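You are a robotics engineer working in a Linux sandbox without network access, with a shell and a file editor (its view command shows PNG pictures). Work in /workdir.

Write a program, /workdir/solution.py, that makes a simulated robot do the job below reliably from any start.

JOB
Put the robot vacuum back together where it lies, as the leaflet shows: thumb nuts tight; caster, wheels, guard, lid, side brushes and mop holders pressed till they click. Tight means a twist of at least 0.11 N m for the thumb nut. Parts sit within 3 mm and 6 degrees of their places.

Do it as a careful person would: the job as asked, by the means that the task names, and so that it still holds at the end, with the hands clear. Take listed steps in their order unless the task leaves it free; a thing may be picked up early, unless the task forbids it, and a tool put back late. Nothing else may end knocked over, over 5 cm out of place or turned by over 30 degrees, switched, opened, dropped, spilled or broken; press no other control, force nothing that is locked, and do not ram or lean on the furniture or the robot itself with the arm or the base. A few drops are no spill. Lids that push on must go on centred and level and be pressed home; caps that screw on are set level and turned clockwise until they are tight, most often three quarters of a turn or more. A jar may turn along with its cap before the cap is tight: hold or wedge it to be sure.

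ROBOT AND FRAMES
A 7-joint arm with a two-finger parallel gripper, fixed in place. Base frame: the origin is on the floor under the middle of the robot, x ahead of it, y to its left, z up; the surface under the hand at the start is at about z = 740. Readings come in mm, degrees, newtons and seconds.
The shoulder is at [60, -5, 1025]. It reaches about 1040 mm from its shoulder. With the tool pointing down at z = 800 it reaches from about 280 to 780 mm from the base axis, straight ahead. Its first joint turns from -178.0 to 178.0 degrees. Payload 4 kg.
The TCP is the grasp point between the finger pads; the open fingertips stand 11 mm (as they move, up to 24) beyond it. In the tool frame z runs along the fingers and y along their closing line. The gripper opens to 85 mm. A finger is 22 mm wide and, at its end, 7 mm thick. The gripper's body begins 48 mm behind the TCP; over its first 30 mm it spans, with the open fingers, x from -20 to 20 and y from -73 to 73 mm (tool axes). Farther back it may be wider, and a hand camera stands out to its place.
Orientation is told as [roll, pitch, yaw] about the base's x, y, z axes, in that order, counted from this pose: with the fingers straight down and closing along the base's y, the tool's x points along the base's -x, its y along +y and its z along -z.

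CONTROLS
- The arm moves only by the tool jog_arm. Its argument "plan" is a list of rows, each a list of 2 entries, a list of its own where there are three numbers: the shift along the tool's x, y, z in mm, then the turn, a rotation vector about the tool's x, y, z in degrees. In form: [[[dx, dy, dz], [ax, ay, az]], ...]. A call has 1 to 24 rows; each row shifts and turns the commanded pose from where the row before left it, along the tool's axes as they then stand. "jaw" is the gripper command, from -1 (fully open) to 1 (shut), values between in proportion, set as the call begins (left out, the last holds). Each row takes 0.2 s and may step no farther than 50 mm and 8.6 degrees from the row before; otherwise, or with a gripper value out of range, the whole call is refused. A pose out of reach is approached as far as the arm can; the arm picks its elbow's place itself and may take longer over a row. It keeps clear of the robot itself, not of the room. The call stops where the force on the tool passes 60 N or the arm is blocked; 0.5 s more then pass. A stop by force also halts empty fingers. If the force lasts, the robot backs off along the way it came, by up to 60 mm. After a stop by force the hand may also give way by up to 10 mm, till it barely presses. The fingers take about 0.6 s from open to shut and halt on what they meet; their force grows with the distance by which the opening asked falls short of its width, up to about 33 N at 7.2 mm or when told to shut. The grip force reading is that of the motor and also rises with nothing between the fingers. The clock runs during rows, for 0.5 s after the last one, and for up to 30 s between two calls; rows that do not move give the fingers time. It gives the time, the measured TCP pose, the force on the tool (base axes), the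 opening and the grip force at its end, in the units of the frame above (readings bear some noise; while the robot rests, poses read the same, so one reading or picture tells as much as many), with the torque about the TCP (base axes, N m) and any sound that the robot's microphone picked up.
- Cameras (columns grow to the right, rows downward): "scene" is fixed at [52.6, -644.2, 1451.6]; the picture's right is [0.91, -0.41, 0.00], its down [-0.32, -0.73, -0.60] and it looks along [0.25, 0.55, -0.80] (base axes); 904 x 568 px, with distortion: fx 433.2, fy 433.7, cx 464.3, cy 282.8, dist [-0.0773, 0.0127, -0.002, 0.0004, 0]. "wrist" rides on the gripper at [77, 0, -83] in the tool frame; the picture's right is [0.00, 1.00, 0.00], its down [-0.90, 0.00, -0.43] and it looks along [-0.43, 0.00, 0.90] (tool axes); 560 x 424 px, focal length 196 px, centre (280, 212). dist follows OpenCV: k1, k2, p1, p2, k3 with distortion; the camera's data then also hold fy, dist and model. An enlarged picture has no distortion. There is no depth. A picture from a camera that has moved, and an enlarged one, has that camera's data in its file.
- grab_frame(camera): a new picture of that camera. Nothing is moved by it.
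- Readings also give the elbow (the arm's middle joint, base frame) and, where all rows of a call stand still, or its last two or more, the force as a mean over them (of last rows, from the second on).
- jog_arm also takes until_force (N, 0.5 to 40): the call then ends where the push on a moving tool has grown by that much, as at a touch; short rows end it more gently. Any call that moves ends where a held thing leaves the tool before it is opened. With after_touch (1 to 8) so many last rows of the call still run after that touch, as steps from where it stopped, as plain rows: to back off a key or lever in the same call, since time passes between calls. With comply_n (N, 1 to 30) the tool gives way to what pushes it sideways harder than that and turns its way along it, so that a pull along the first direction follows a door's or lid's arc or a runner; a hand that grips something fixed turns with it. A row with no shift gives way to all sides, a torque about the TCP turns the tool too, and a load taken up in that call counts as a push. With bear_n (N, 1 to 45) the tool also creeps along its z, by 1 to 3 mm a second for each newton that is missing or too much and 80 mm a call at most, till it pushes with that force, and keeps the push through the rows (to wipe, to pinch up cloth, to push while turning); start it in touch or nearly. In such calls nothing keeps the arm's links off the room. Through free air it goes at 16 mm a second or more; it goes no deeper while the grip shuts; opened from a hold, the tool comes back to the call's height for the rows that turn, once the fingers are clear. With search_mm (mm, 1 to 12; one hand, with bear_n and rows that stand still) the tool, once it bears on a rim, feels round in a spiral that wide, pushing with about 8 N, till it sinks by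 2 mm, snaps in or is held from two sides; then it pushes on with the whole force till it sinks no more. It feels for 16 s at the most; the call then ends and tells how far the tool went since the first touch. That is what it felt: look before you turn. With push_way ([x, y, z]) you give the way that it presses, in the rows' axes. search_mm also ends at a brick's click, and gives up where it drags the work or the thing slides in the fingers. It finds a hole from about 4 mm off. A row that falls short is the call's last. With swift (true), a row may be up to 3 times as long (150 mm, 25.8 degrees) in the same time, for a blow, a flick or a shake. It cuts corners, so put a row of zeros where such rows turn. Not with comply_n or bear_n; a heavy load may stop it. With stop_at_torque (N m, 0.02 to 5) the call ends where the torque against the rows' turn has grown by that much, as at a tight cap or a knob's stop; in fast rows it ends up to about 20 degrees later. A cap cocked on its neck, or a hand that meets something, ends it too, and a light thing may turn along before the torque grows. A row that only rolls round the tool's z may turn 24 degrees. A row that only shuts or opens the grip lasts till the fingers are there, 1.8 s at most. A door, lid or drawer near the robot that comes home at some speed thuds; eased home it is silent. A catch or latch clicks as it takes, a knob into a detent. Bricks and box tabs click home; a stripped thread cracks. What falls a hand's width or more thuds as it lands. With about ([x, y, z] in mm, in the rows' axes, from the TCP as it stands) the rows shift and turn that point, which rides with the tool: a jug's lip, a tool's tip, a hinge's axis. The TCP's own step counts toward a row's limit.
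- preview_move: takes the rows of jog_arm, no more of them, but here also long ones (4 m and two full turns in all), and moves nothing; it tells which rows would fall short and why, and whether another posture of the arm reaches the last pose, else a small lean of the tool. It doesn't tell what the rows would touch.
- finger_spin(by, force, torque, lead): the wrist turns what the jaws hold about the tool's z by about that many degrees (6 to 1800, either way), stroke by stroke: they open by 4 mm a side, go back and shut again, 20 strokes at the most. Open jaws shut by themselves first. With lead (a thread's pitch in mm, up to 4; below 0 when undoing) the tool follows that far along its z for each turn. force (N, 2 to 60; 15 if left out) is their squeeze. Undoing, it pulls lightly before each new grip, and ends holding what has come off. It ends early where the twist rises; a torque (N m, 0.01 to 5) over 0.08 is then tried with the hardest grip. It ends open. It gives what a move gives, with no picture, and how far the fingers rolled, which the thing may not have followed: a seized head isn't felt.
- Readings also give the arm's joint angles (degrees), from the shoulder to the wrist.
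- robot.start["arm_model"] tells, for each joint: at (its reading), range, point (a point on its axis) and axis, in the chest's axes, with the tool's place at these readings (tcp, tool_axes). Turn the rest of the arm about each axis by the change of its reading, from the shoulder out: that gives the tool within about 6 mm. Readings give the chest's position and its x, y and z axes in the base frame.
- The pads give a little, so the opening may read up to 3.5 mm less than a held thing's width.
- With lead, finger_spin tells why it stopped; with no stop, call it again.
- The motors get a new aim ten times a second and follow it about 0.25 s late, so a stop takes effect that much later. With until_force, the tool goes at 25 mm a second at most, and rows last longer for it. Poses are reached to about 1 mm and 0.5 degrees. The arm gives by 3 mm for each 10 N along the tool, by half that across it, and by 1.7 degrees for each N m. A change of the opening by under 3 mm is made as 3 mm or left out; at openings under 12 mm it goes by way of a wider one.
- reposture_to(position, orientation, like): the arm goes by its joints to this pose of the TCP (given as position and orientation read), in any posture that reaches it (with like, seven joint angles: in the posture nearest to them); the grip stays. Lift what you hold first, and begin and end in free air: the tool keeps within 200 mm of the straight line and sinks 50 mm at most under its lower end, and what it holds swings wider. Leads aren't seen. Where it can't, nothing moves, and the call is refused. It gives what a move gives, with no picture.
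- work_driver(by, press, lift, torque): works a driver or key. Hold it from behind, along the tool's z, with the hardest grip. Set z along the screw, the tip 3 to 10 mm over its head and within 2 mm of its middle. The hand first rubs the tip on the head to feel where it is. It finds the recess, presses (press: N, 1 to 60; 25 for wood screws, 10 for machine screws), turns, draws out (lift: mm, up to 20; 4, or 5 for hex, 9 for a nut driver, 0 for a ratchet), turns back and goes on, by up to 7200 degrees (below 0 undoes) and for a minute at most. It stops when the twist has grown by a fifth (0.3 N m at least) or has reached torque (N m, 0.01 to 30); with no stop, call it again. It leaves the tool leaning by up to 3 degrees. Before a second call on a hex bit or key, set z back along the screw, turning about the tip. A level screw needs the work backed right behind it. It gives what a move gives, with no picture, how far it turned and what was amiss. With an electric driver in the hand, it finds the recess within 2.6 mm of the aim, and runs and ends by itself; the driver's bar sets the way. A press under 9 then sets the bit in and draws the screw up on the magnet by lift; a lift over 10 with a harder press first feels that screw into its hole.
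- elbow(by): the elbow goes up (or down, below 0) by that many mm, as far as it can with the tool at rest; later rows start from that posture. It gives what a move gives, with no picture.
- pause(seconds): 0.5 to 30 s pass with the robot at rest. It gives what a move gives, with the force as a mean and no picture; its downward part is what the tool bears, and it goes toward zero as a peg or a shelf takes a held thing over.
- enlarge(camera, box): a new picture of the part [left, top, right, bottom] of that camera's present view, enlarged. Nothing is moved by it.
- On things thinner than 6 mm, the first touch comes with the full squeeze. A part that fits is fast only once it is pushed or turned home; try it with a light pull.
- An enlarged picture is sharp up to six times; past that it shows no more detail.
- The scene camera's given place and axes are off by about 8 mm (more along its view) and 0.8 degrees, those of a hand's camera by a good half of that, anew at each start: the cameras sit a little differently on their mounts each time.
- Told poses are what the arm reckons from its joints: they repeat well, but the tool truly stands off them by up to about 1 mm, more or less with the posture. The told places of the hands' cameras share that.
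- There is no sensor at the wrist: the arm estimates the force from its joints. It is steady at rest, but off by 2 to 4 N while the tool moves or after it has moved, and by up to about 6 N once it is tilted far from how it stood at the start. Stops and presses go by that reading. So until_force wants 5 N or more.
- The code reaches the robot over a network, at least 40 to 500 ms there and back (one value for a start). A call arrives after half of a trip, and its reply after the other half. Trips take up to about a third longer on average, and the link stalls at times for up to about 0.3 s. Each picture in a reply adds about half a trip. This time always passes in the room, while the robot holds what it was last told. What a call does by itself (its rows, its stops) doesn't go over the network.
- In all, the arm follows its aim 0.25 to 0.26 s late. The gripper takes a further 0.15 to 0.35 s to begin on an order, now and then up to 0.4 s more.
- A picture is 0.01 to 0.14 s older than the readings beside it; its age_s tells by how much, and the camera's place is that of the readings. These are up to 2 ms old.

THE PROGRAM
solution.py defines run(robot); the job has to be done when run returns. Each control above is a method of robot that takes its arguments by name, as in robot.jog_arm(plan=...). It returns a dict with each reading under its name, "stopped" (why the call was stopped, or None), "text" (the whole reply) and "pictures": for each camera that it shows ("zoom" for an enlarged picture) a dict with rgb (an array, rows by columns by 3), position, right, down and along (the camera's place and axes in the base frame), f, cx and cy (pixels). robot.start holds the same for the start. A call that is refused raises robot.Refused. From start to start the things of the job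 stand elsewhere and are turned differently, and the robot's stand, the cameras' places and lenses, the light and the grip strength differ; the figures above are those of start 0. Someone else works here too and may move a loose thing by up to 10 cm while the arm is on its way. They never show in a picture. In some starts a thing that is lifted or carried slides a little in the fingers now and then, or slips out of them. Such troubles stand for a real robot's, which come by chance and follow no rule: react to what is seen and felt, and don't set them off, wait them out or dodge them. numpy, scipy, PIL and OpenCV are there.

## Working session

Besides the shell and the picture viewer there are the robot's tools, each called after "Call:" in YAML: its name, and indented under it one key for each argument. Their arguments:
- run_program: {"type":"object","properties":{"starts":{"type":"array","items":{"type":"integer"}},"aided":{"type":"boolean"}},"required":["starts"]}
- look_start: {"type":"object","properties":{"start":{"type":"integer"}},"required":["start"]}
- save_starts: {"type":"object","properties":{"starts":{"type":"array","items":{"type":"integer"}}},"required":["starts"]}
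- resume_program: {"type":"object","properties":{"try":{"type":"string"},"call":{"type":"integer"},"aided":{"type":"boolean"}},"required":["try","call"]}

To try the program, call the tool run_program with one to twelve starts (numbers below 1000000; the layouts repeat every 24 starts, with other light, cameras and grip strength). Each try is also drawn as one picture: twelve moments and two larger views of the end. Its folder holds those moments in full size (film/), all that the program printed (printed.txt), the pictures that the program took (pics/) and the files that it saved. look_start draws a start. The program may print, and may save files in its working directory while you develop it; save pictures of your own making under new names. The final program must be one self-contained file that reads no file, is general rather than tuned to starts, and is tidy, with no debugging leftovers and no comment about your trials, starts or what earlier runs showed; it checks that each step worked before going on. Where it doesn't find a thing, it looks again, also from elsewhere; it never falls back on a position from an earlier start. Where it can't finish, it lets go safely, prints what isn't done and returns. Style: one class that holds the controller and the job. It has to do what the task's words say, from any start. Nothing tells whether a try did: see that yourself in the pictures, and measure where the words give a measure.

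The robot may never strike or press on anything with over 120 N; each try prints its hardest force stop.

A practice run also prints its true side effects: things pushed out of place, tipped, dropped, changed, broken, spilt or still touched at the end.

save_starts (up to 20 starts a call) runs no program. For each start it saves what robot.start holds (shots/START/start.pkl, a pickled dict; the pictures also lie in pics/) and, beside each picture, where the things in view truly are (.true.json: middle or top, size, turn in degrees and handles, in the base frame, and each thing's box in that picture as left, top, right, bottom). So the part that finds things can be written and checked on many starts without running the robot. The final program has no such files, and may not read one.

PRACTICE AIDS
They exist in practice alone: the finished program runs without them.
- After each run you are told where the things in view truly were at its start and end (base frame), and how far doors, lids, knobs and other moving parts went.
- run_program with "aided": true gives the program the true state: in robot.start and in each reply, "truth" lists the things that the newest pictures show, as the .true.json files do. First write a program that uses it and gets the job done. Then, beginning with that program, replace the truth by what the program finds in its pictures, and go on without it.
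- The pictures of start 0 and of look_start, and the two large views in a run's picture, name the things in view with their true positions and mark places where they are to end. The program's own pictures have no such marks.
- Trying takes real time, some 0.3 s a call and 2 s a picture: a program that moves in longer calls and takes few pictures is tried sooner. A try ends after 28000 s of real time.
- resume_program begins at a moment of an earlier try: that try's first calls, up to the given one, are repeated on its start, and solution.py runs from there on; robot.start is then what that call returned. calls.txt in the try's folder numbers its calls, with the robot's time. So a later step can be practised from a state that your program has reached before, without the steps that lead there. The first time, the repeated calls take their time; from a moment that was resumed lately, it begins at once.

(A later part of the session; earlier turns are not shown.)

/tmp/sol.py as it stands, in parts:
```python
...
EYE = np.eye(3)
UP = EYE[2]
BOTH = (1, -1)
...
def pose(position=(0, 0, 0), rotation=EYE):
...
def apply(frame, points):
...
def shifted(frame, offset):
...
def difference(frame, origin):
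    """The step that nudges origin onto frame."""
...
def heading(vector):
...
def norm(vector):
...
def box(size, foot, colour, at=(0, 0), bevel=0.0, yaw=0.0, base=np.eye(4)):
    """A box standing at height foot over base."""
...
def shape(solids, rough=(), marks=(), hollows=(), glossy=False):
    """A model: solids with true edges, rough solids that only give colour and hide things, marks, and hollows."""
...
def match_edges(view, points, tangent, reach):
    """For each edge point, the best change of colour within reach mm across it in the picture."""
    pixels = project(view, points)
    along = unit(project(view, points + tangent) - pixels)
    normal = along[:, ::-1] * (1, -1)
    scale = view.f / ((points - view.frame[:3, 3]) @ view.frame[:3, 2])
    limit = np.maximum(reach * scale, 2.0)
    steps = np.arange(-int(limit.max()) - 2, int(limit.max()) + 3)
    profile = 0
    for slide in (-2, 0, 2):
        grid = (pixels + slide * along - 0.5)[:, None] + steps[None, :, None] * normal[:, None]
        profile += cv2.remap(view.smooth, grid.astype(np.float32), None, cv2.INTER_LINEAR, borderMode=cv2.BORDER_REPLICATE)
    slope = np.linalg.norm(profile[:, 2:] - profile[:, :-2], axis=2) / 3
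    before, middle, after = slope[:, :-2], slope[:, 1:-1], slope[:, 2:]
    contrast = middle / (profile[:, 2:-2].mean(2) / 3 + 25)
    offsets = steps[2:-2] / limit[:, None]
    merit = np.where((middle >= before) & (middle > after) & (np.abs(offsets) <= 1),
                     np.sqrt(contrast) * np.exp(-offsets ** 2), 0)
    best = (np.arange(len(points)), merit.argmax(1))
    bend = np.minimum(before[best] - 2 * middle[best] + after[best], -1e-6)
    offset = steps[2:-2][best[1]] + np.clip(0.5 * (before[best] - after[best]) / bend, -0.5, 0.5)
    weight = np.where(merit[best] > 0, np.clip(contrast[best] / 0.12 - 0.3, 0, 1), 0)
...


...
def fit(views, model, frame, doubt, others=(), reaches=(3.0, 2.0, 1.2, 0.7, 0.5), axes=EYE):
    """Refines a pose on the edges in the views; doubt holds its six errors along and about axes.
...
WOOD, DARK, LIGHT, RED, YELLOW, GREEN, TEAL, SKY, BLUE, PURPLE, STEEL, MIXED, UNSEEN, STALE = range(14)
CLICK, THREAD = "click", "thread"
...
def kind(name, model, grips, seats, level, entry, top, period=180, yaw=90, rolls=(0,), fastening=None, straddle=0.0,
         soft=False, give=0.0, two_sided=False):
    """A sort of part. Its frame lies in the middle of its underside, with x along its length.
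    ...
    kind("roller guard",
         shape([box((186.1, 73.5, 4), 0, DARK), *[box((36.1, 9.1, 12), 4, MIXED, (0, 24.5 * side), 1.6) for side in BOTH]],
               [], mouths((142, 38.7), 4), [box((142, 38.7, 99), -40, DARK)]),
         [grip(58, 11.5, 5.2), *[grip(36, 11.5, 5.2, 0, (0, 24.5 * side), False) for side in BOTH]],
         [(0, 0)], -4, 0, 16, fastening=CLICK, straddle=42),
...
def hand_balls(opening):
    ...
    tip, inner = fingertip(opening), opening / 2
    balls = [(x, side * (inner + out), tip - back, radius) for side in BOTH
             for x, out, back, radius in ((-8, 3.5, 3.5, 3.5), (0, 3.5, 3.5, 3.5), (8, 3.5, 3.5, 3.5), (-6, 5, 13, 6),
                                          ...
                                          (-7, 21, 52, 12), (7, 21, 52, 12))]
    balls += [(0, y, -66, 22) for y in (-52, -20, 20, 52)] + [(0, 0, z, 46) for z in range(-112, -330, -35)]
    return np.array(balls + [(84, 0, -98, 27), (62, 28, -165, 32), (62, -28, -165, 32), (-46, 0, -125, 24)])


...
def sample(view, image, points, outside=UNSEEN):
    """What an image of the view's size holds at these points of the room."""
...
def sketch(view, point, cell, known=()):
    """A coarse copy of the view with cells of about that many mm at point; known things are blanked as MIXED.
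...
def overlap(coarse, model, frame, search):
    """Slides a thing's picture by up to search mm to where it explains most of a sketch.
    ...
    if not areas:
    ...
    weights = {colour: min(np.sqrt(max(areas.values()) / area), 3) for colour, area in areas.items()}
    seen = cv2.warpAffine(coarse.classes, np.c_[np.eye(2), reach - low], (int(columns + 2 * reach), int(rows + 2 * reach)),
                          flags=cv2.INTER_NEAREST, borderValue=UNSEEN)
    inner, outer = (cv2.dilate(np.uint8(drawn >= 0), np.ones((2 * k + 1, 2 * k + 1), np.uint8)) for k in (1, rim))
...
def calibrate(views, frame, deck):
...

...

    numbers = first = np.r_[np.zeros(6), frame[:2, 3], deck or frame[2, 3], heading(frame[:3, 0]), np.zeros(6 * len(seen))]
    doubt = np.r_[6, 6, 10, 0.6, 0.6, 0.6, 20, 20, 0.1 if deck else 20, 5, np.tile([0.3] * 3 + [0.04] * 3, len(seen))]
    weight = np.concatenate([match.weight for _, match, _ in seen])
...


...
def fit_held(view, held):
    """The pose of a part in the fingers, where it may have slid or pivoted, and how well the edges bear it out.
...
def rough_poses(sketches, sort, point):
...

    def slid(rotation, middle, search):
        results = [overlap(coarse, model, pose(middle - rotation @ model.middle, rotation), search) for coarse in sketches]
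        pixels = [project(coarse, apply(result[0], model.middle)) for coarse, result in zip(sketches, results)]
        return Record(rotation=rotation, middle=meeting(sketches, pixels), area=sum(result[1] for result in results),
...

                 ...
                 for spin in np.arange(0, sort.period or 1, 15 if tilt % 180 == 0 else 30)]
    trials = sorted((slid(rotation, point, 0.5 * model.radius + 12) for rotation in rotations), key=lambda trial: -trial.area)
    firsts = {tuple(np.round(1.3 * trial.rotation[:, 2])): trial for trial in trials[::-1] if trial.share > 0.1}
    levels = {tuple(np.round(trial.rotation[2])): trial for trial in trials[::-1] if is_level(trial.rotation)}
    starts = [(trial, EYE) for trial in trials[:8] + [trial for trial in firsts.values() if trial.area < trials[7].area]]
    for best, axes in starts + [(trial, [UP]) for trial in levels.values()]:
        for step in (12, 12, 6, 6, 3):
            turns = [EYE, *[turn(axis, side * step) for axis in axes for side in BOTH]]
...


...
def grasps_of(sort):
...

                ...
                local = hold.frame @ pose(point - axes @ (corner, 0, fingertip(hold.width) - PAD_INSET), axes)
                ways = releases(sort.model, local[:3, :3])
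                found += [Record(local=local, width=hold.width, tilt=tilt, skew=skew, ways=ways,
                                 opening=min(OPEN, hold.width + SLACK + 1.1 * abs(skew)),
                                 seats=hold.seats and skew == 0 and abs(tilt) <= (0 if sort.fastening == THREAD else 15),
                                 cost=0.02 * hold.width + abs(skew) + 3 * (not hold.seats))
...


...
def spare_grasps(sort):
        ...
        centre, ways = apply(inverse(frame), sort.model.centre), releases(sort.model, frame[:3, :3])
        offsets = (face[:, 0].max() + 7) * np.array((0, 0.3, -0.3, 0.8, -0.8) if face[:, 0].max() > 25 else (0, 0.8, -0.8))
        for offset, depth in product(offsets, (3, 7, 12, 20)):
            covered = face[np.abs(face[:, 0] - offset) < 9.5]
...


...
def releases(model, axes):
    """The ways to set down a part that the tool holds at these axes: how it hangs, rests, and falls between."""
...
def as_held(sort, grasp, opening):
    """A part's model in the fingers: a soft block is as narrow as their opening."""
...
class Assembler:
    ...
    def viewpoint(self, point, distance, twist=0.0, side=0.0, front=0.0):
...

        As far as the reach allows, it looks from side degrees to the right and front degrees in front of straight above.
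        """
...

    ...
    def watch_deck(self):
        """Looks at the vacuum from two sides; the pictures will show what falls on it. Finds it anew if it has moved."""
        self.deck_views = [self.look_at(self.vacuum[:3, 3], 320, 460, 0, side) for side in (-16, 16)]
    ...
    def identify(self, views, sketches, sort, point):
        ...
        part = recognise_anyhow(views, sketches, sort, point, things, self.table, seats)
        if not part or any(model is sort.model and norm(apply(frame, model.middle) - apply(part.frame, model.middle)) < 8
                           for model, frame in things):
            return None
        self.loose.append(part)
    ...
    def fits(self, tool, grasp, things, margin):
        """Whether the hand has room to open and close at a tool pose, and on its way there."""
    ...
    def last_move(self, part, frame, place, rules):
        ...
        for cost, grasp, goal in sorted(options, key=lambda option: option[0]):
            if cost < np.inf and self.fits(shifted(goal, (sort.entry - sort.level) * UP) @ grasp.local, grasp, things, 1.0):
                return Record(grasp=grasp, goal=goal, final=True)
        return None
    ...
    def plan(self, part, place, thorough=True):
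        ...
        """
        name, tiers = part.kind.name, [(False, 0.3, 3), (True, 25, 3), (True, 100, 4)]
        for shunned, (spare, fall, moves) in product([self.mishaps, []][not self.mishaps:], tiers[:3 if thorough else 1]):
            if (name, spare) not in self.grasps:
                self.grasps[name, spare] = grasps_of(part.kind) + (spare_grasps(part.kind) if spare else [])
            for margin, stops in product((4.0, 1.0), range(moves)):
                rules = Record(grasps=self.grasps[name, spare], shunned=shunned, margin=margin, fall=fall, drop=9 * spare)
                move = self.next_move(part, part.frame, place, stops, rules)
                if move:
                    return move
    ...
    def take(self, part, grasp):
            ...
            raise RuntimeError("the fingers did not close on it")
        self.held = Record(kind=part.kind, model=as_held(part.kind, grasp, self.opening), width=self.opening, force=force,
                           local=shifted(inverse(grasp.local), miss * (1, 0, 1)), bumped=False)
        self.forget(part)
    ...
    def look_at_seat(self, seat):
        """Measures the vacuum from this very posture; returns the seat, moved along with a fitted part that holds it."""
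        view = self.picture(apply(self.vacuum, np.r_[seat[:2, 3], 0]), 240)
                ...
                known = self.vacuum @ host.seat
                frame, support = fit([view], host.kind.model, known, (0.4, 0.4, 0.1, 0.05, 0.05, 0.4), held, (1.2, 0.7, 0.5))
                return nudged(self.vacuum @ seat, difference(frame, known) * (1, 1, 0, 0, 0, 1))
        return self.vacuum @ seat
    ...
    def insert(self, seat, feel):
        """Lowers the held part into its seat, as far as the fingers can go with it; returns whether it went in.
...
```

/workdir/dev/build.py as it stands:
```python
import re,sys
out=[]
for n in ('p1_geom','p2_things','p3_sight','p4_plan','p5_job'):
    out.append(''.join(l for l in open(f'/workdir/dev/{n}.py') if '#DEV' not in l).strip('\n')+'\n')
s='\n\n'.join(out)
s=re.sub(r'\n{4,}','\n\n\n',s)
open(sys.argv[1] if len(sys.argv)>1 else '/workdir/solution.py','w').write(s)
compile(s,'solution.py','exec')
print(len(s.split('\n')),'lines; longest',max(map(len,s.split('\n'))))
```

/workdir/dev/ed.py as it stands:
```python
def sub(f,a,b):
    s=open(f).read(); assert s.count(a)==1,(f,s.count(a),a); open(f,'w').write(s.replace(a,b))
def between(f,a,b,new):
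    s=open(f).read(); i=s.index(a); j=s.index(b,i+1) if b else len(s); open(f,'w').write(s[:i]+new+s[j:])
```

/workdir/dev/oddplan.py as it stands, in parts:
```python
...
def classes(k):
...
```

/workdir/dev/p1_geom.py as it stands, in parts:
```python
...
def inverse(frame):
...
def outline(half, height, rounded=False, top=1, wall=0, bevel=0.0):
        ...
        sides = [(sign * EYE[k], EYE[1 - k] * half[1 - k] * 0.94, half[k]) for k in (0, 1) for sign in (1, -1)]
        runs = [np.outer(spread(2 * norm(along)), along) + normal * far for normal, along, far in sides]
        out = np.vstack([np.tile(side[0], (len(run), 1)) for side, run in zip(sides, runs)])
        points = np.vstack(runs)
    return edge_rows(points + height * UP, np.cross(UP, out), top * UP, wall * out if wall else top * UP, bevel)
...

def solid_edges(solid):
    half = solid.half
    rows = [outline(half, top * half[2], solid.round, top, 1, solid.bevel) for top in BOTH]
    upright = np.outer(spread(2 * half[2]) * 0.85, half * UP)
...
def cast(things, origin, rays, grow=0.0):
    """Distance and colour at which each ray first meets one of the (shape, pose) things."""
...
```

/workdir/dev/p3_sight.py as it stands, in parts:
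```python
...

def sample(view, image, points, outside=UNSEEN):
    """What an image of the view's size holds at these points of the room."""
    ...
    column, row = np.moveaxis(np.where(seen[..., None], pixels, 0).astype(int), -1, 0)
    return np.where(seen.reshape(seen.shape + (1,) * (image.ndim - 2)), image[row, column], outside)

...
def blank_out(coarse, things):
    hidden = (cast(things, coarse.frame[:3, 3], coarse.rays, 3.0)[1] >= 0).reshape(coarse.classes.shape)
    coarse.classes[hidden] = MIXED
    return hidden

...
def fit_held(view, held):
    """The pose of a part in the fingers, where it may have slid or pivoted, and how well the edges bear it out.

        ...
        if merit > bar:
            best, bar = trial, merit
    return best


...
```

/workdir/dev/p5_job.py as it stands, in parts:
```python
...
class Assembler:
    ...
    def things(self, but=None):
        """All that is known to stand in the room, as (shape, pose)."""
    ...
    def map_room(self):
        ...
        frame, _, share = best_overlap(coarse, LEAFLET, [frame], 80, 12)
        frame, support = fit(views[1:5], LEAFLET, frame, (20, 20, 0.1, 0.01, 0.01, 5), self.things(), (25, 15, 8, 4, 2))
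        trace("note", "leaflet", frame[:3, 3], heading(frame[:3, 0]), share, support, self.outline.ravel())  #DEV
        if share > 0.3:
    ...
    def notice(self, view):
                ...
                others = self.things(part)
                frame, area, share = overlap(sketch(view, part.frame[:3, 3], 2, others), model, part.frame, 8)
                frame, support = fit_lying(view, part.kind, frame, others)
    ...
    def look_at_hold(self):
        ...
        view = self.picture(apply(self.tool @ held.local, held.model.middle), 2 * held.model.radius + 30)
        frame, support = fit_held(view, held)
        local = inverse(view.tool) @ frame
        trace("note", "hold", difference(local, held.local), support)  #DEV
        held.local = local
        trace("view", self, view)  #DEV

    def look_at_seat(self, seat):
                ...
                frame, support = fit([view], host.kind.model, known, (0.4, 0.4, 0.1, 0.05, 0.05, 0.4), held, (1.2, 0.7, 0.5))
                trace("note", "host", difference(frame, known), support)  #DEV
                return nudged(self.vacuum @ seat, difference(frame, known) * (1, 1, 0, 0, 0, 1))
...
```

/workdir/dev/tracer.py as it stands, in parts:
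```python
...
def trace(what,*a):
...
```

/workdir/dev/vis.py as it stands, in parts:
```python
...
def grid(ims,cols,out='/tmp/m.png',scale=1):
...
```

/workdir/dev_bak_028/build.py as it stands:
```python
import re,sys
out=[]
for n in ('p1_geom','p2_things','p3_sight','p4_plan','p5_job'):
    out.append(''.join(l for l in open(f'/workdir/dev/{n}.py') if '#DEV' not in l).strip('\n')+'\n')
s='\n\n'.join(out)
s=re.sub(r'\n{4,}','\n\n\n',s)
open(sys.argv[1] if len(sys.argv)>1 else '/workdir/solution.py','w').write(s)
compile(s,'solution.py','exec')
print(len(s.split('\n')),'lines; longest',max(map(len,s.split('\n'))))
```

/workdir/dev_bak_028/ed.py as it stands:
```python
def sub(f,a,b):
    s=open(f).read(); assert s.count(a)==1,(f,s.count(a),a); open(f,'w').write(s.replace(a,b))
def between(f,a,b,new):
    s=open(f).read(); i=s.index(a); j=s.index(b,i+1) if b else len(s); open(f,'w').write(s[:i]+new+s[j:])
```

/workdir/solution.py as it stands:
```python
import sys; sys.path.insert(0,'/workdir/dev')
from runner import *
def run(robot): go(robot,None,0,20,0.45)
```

```bash
cd /workdir && cat > /tmp/e2.py <<'EOF'
import sys; sys.path.insert(0,'/workdir/dev')
from ed import *
G,T,S,P,J=[f'/workdir/dev/{n}.py' for n in ('p1_geom','p2_things','p3_sight','p4_plan','p5_job')]
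sub(G,"""        profile += cv2.remap(view.smooth, grid.astype(np.float32), None, cv2.INTER_LINEAR, borderMode=cv2.BORDER_REPLICATE)
""","""        profile += cv2.remap(view.smooth, np.float32(grid), None, cv2.INTER_LINEAR, borderMode=cv2.BORDER_REPLICATE)
""")
sub(T,"""         shape([box((186.1, 73.5, 4), 0, DARK), *[box((36.1, 9.1, 12), 4, MIXED, (0, 24.5 * side), 1.6) for side in BOTH]],
""","""         shape([box((186.1, 73.5, 4), 0, DARK),
                *[box((36.1, 9.1, 12), 4, MIXED, (0, 24.5 * side), 1.6) for side in BOTH]],
""")
between(T,"    balls = [(x, side * (inner + out), tip - back, radius)","    balls += [(0, y, -66","""    finger = ((-8, 3.5, 3.5, 3.5), (0, 3.5, 3.5, 3.5), (8, 3.5, 3.5, 3.5), (-6, 5, 13, 6), (6, 5, 13, 6),
              (-4, 8, 25, 9), (4, 8, 25, 9), (-6, 11, 40, 13), (6, 11, 40, 13), (-7, 21, 52, 12), (7, 21, 52, 12))
    balls = [(x, side * (inner + out), tip - back, radius) for side in BOTH for x, out, back, radius in finger]
""")
sub(S,"""    seen = cv2.warpAffine(coarse.classes, np.c_[np.eye(2), reach - low], (int(columns + 2 * reach), int(rows + 2 * reach)),
                          flags""","""    window = int(columns + 2 * reach), int(rows + 2 * reach)
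    seen = cv2.warpAffine(coarse.classes, np.c_[np.eye(2), reach - low], window,
                          flags""")
sub(S,"""    numbers = first = np.r_[np.zeros(6), frame[:2, 3], deck or frame[2, 3], heading(frame[:3, 0]), np.zeros(6 * len(seen))]
""","""    place = np.r_[frame[:2, 3], deck or frame[2, 3], heading(frame[:3, 0])]
    numbers = first = np.r_[np.zeros(6), place, np.zeros(6 * len(seen))]
""")
sub(S,"""        results = [overlap(coarse, model, pose(middle - rotation @ model.middle, rotation), search) for coarse in sketches]
""","""        frame = pose(middle - rotation @ model.middle, rotation)
        results = [overlap(coarse, model, frame, search) for coarse in sketches]
""")
sub(S,"""    trials = sorted((slid(rotation, point, 0.5 * model.radius + 12) for rotation in rotations), key=lambda trial: -trial.area)
""","""    trials = [slid(rotation, point, 0.5 * model.radius + 12) for rotation in rotations]
    trials.sort(key=lambda trial: -trial.area)
""")
sub(S,"""    starts = [(trial, EYE) for trial in trials[:8] + [trial for trial in firsts.values() if trial.area < trials[7].area]]
    for best, axes in starts + [(trial, [UP]) for trial in levels.values()]:
""","""    starts = trials[:8] + [trial for trial in firsts.values() if trial.area < trials[7].area]
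    for best, axes in [(trial, EYE) for trial in starts] + [(trial, [UP]) for trial in levels.values()]:
""")
sub(P,"""                ways = releases(sort.model, local[:3, :3])
                found +=""","""                ways = releases(sort.model, local[:3, :3])
                upright = abs(tilt) <= (0 if sort.fastening == THREAD else 15)
                found +=""")
sub(P,"seats=hold.seats and skew == 0 and abs(tilt) <= (0 if sort.fastening == THREAD else 15),","seats=hold.seats and skew == 0 and upright,")
sub(P,"""Record(local=local, width=hold.width, tilt=tilt, skew=skew, ways=ways,
""","""Record(local=local, width=hold.width, skew=skew, ways=ways,
                                 tilt=tilt,  #DEV
""")
sub(P,"""        offsets = (face[:, 0].max() + 7) * np.array((0, 0.3, -0.3, 0.8, -0.8) if face[:, 0].max() > 25 else (0, 0.8, -0.8))
""","""        end = face[:, 0].max()
        offsets = (end + 7) * np.array((0, 0.3, -0.3, 0.8, -0.8) if end > 25 else (0, 0.8, -0.8))
""")
sub(J,"As far as the reach allows, it looks from side degrees to the right and front degrees in front of straight above.","As far as the reach allows, it looks from side degrees right of and front degrees in front of straight above.")
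sub(J,"Looks at the vacuum from two sides; the pictures will show what falls on it. Finds it anew if it has moved.","Finds the vacuum anew from two sides, and keeps the pictures to tell later what has fallen on it.")
sub(J,"""        if not part or any(model is sort.model and norm(apply(frame, model.middle) - apply(part.frame, model.middle)) < 8
                           for model, frame in things):
""","""        known = [apply(frame, model.middle) for model, frame in things if model is sort.model]
        if not part or any(norm(middle - apply(part.frame, sort.model.middle)) < 8 for middle in known):
""")
sub(J,"""            if cost < np.inf and self.fits(shifted(goal, (sort.entry - sort.level) * UP) @ grasp.local, grasp, things, 1.0):
""","""            entering = shifted(goal, (sort.entry - sort.level) * UP) @ grasp.local
            if cost < np.inf and self.fits(entering, grasp, things, 1.0):
""")
sub(J,"""        name, tiers = part.kind.name, [(False, 0.3, 3), (True, 25, 3), (True, 100, 4)]
        for shunned, (spare, fall, moves) in product([self.mishaps, []][not self.mishaps:], tiers[:3 if thorough else 1]):
""","""        name, tiers = part.kind.name, [(False, 0.3, 3), (True, 25, 3), (True, 100, 4)][:3 if thorough else 1]
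        for shunned, (spare, fall, moves) in product([self.mishaps, []] if self.mishaps else [[]], tiers):
""")
sub(J,"""                rules = Record(grasps=self.grasps[name, spare], shunned=shunned, margin=margin, fall=fall, drop=9 * spare)
""","""                rules = Record(grasps=self.grasps[name, spare], shunned=shunned, margin=margin, fall=fall,
                               drop=9 if spare else 0)
""")
sub(J,"""        self.held = Record(kind=part.kind, model=as_held(part.kind, grasp, self.opening), width=self.opening, force=force,
                           local=""","""        self.held = Record(kind=part.kind, model=as_held(part.kind, grasp, self.opening), width=self.opening,
                           force=force, local=""")
sub(J,"Measures the vacuum from this very posture; returns the seat, moved along with a fitted part that holds it.","Measures the vacuum from this very posture; returns the seat, which moves with a part that holds it.")
sub(J,"""                frame, support = fit([view], host.kind.model, known, (0.4, 0.4, 0.1, 0.05, 0.05, 0.4), held, (1.2, 0.7, 0.5))
""","""                frame = fit([view], host.kind.model, known, (0.4, 0.4, 0.1, 0.05, 0.05, 0.4), held, (1.2, 0.7, 0.5))[0]
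""")
sub(J,"""trace("note", "host", difference(frame, known), support)""","""trace("note", "host", difference(frame, known))""")
EOF
python /tmp/e2.py && python dev/build.py /tmp/sol.py; grep -n '.\{121,\}' /tmp/sol.py
cat > dev/lint.py <<'EOF'
import ast,sys,re,collections
src=open(sys.argv[1]).read(); tree=ast.parse(src)
names=collections.Counter(n.id for n in ast.walk(tree) if isinstance(n,ast.Name) and isinstance(n.ctx,ast.Load))
attrs=collections.Counter(n.attr for n in ast.walk(tree) if isinstance(n,ast.Attribute) and isinstance(n.ctx,ast.Load))
for n in tree.body:
    if isinstance(n,ast.FunctionDef) and not names[n.name]: print('unused function',n.name)
    if isinstance(n,ast.Assign):
        for t in ast.walk(n.targets[0]):
            if isinstance(t,ast.Name) and not names[t.id]: print('unused global',t.id)
    if isinstance(n,(ast.Import,ast.ImportFrom)):
        for a in n.names:
            if not names[a.asname or a.name]: print('unused import',a.name)
    if isinstance(n,ast.ClassDef):
        for f in n.body:
            if isinstance(f,ast.FunctionDef) and not attrs[f.name]: print('unused method',f.name)
top=[f for f in tree.body if isinstance(f,ast.FunctionDef)]+[f for c in tree.body if isinstance(c,ast.ClassDef) for f in c.body if isinstance(f,ast.FunctionDef)]
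import builtins
glob={f.name for f in tree.body if isinstance(f,(ast.FunctionDef,ast.ClassDef))}|{t.id for n in tree.body if isinstance(n,ast.Assign) for t in ast.walk(n.targets[0]) if isinstance(t,ast.Name)}|{a.asname or a.name for n in tree.body if isinstance(n,(ast.Import,ast.ImportFrom)) for a in n.names}
for f in top:
    st={n.id for n in ast.walk(f) if isinstance(n,ast.Name) and isinstance(n.ctx,ast.Store)}|{a.arg for n in ast.walk(f) if isinstance(n,ast.arguments) for a in n.args+([n.kwarg] if n.kwarg else [])+([n.vararg] if n.vararg else [])}|{n.name for n in ast.walk(f) if isinstance(n,ast.ExceptHandler) and n.name}|{n.name for n in ast.walk(f) if isinstance(n,ast.FunctionDef) and n is not f}
    ld={n.id for n in ast.walk(f) if isinstance(n,ast.Name) and isinstance(n.ctx,ast.Load)}
    for x in st-ld-{'_','self'}: print('unused local',f.name,x)
    for x in ld-st-glob-set(dir(builtins)): print('UNDEFINED',f.name,x)
    for x in st&glob: print('shadows',f.name,x)
    if not ast.get_docstring(f) and len(f.body)>3: print('no doc',f.name)
kw=collections.Counter(k.arg for n in ast.walk(tree) if isinstance(n,ast.Call) and getattr(n.func,'id','')=='Record' for k in n.keywords)
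print('unused record fields',[k for k in kw if not attrs[k]])
EOF
python dev/lint.py /tmp/sol.py
```

```text
2010 lines; longest 120
unused method __init__
shadows outline run
no doc solid_edges
shadows sample outside
shadows blank_out hidden
no doc __init__
unused local map_room support
unused local notice area
unused local look_at_hold support
unused record fields []
```

```bash
cd /workdir && cat > /tmp/e3.py <<'EOF'
import sys; sys.path.insert(0,'/workdir/dev')
from ed import *
G,T,S,P,J=[f'/workdir/dev/{n}.py' for n in ('p1_geom','p2_things','p3_sight','p4_plan','p5_job')]
sub(G,"""        runs = [np.outer(""","""        lines = [np.outer(""")
sub(G,"""(len(run), 1)) for side, run in zip(sides, runs)])
        points = np.vstack(runs)""","""(len(line), 1)) for side, line in zip(sides, lines)])
        points = np.vstack(lines)""")
sub(G,"""def solid_edges(solid):
""","""def solid_edges(solid):
    \"\"\"Edge samples of a box or rod.\"\"\"
""")
sub(S,"def sample(view, image, points, outside=UNSEEN):","def sample(view, image, points):")
sub(S,"image[row, column], outside)","image[row, column], UNSEEN)")
sub(S,"""    hidden = (cast(things, coarse.frame[:3, 3], coarse.rays, 3.0)[1] >= 0).reshape(coarse.classes.shape)
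    coarse.classes[hidden] = MIXED
    return hidden""","""    covered = (cast(things, coarse.frame[:3, 3], coarse.rays, 3.0)[1] >= 0).reshape(coarse.classes.shape)
    coarse.classes[covered] = MIXED
    return covered""")
sub(J,"""        frame, support = fit(views[1:5], LEAFLET, frame, (20, 20, 0.1, 0.01, 0.01, 5), self.things(), (25, 15, 8, 4, 2))
""","""        frame = fit(views[1:5], LEAFLET, frame, (20, 20, 0.1, 0.01, 0.01, 5), self.things(), (25, 15, 8, 4, 2))[0]
""")
sub(J,"heading(frame[:3, 0]), share, support, self.outline","heading(frame[:3, 0]), share, self.outline")
sub(J,"frame, area, share = overlap(sketch(view, part.frame","frame, _, share = overlap(sketch(view, part.frame")
sub(J,"""        frame, support = fit_held(view, held)
        local = inverse(view.tool) @ frame
        trace("note", "hold", difference(local, held.local), support)  #DEV
        held.local = local
""","""        before = held.local  #DEV
        held.local = inverse(view.tool) @ fit_held(view, held)
        trace("note", "hold", difference(held.local, before))  #DEV
""")
sub(S,"where it may have slid or pivoted, and how well the edges bear it out.","where it may have slid or pivoted.")
sub(S,"""            best, bar = trial, merit
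    return best
""","""            best, bar = trial, merit
    return best[0]
""")
EOF
python /tmp/e3.py && grep -n "sample(" dev/p*.py | grep -v "def " | cut -c1-170; python dev/build.py && python dev/lint.py solution.py; grep -n "DEBUG\|trace\|#DEV" solution.py; grep -n "^\s*#" solution.py
```

```text
dev/p3_sight.py:235:    waves = np.fft.rfft(np.log(sample(view, view.smooth[..., 1], ring) + 10)) / 48
dev/p3_sight.py:389:            seen, shade = sample(coarse, coarse.classes, points), sample(view, view.smooth[..., 1], points)
dev/p5_job.py:223:        tint = np.median(sample(view, view.smooth, apply(frame, plain)), axis=0)
2009 lines; longest 120
unused method __init__
unused function run
no doc __init__
unused record fields []
23:# ---------------------------------------------------------------- poses
81:# ---------------------------------------------------------------- shapes
230:# ---------------------------------------------------------------- edges in pictures
338:# ---------------------------------------------------------------- the things of the job
345:# The vacuum's frame lies in the middle of its deck, with x toward the caster.
366:# The leaflet's frame lies in the middle of its front foot, with x toward the wall.
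473:# ---------------------------------------------------------------- the arm and its hand
565:# ---------------------------------------------------------------- colours in pictures
967:# ---------------------------------------------------------------- grasps
1139:# ---------------------------------------------------------------- the job
1163:    # ------------------------------------------------------------ state
1192:    # ------------------------------------------------------------ moving
1291:    # ------------------------------------------------------------ looking
1527:    # ------------------------------------------------------------ planning
1661:    # ------------------------------------------------------------ handling
```

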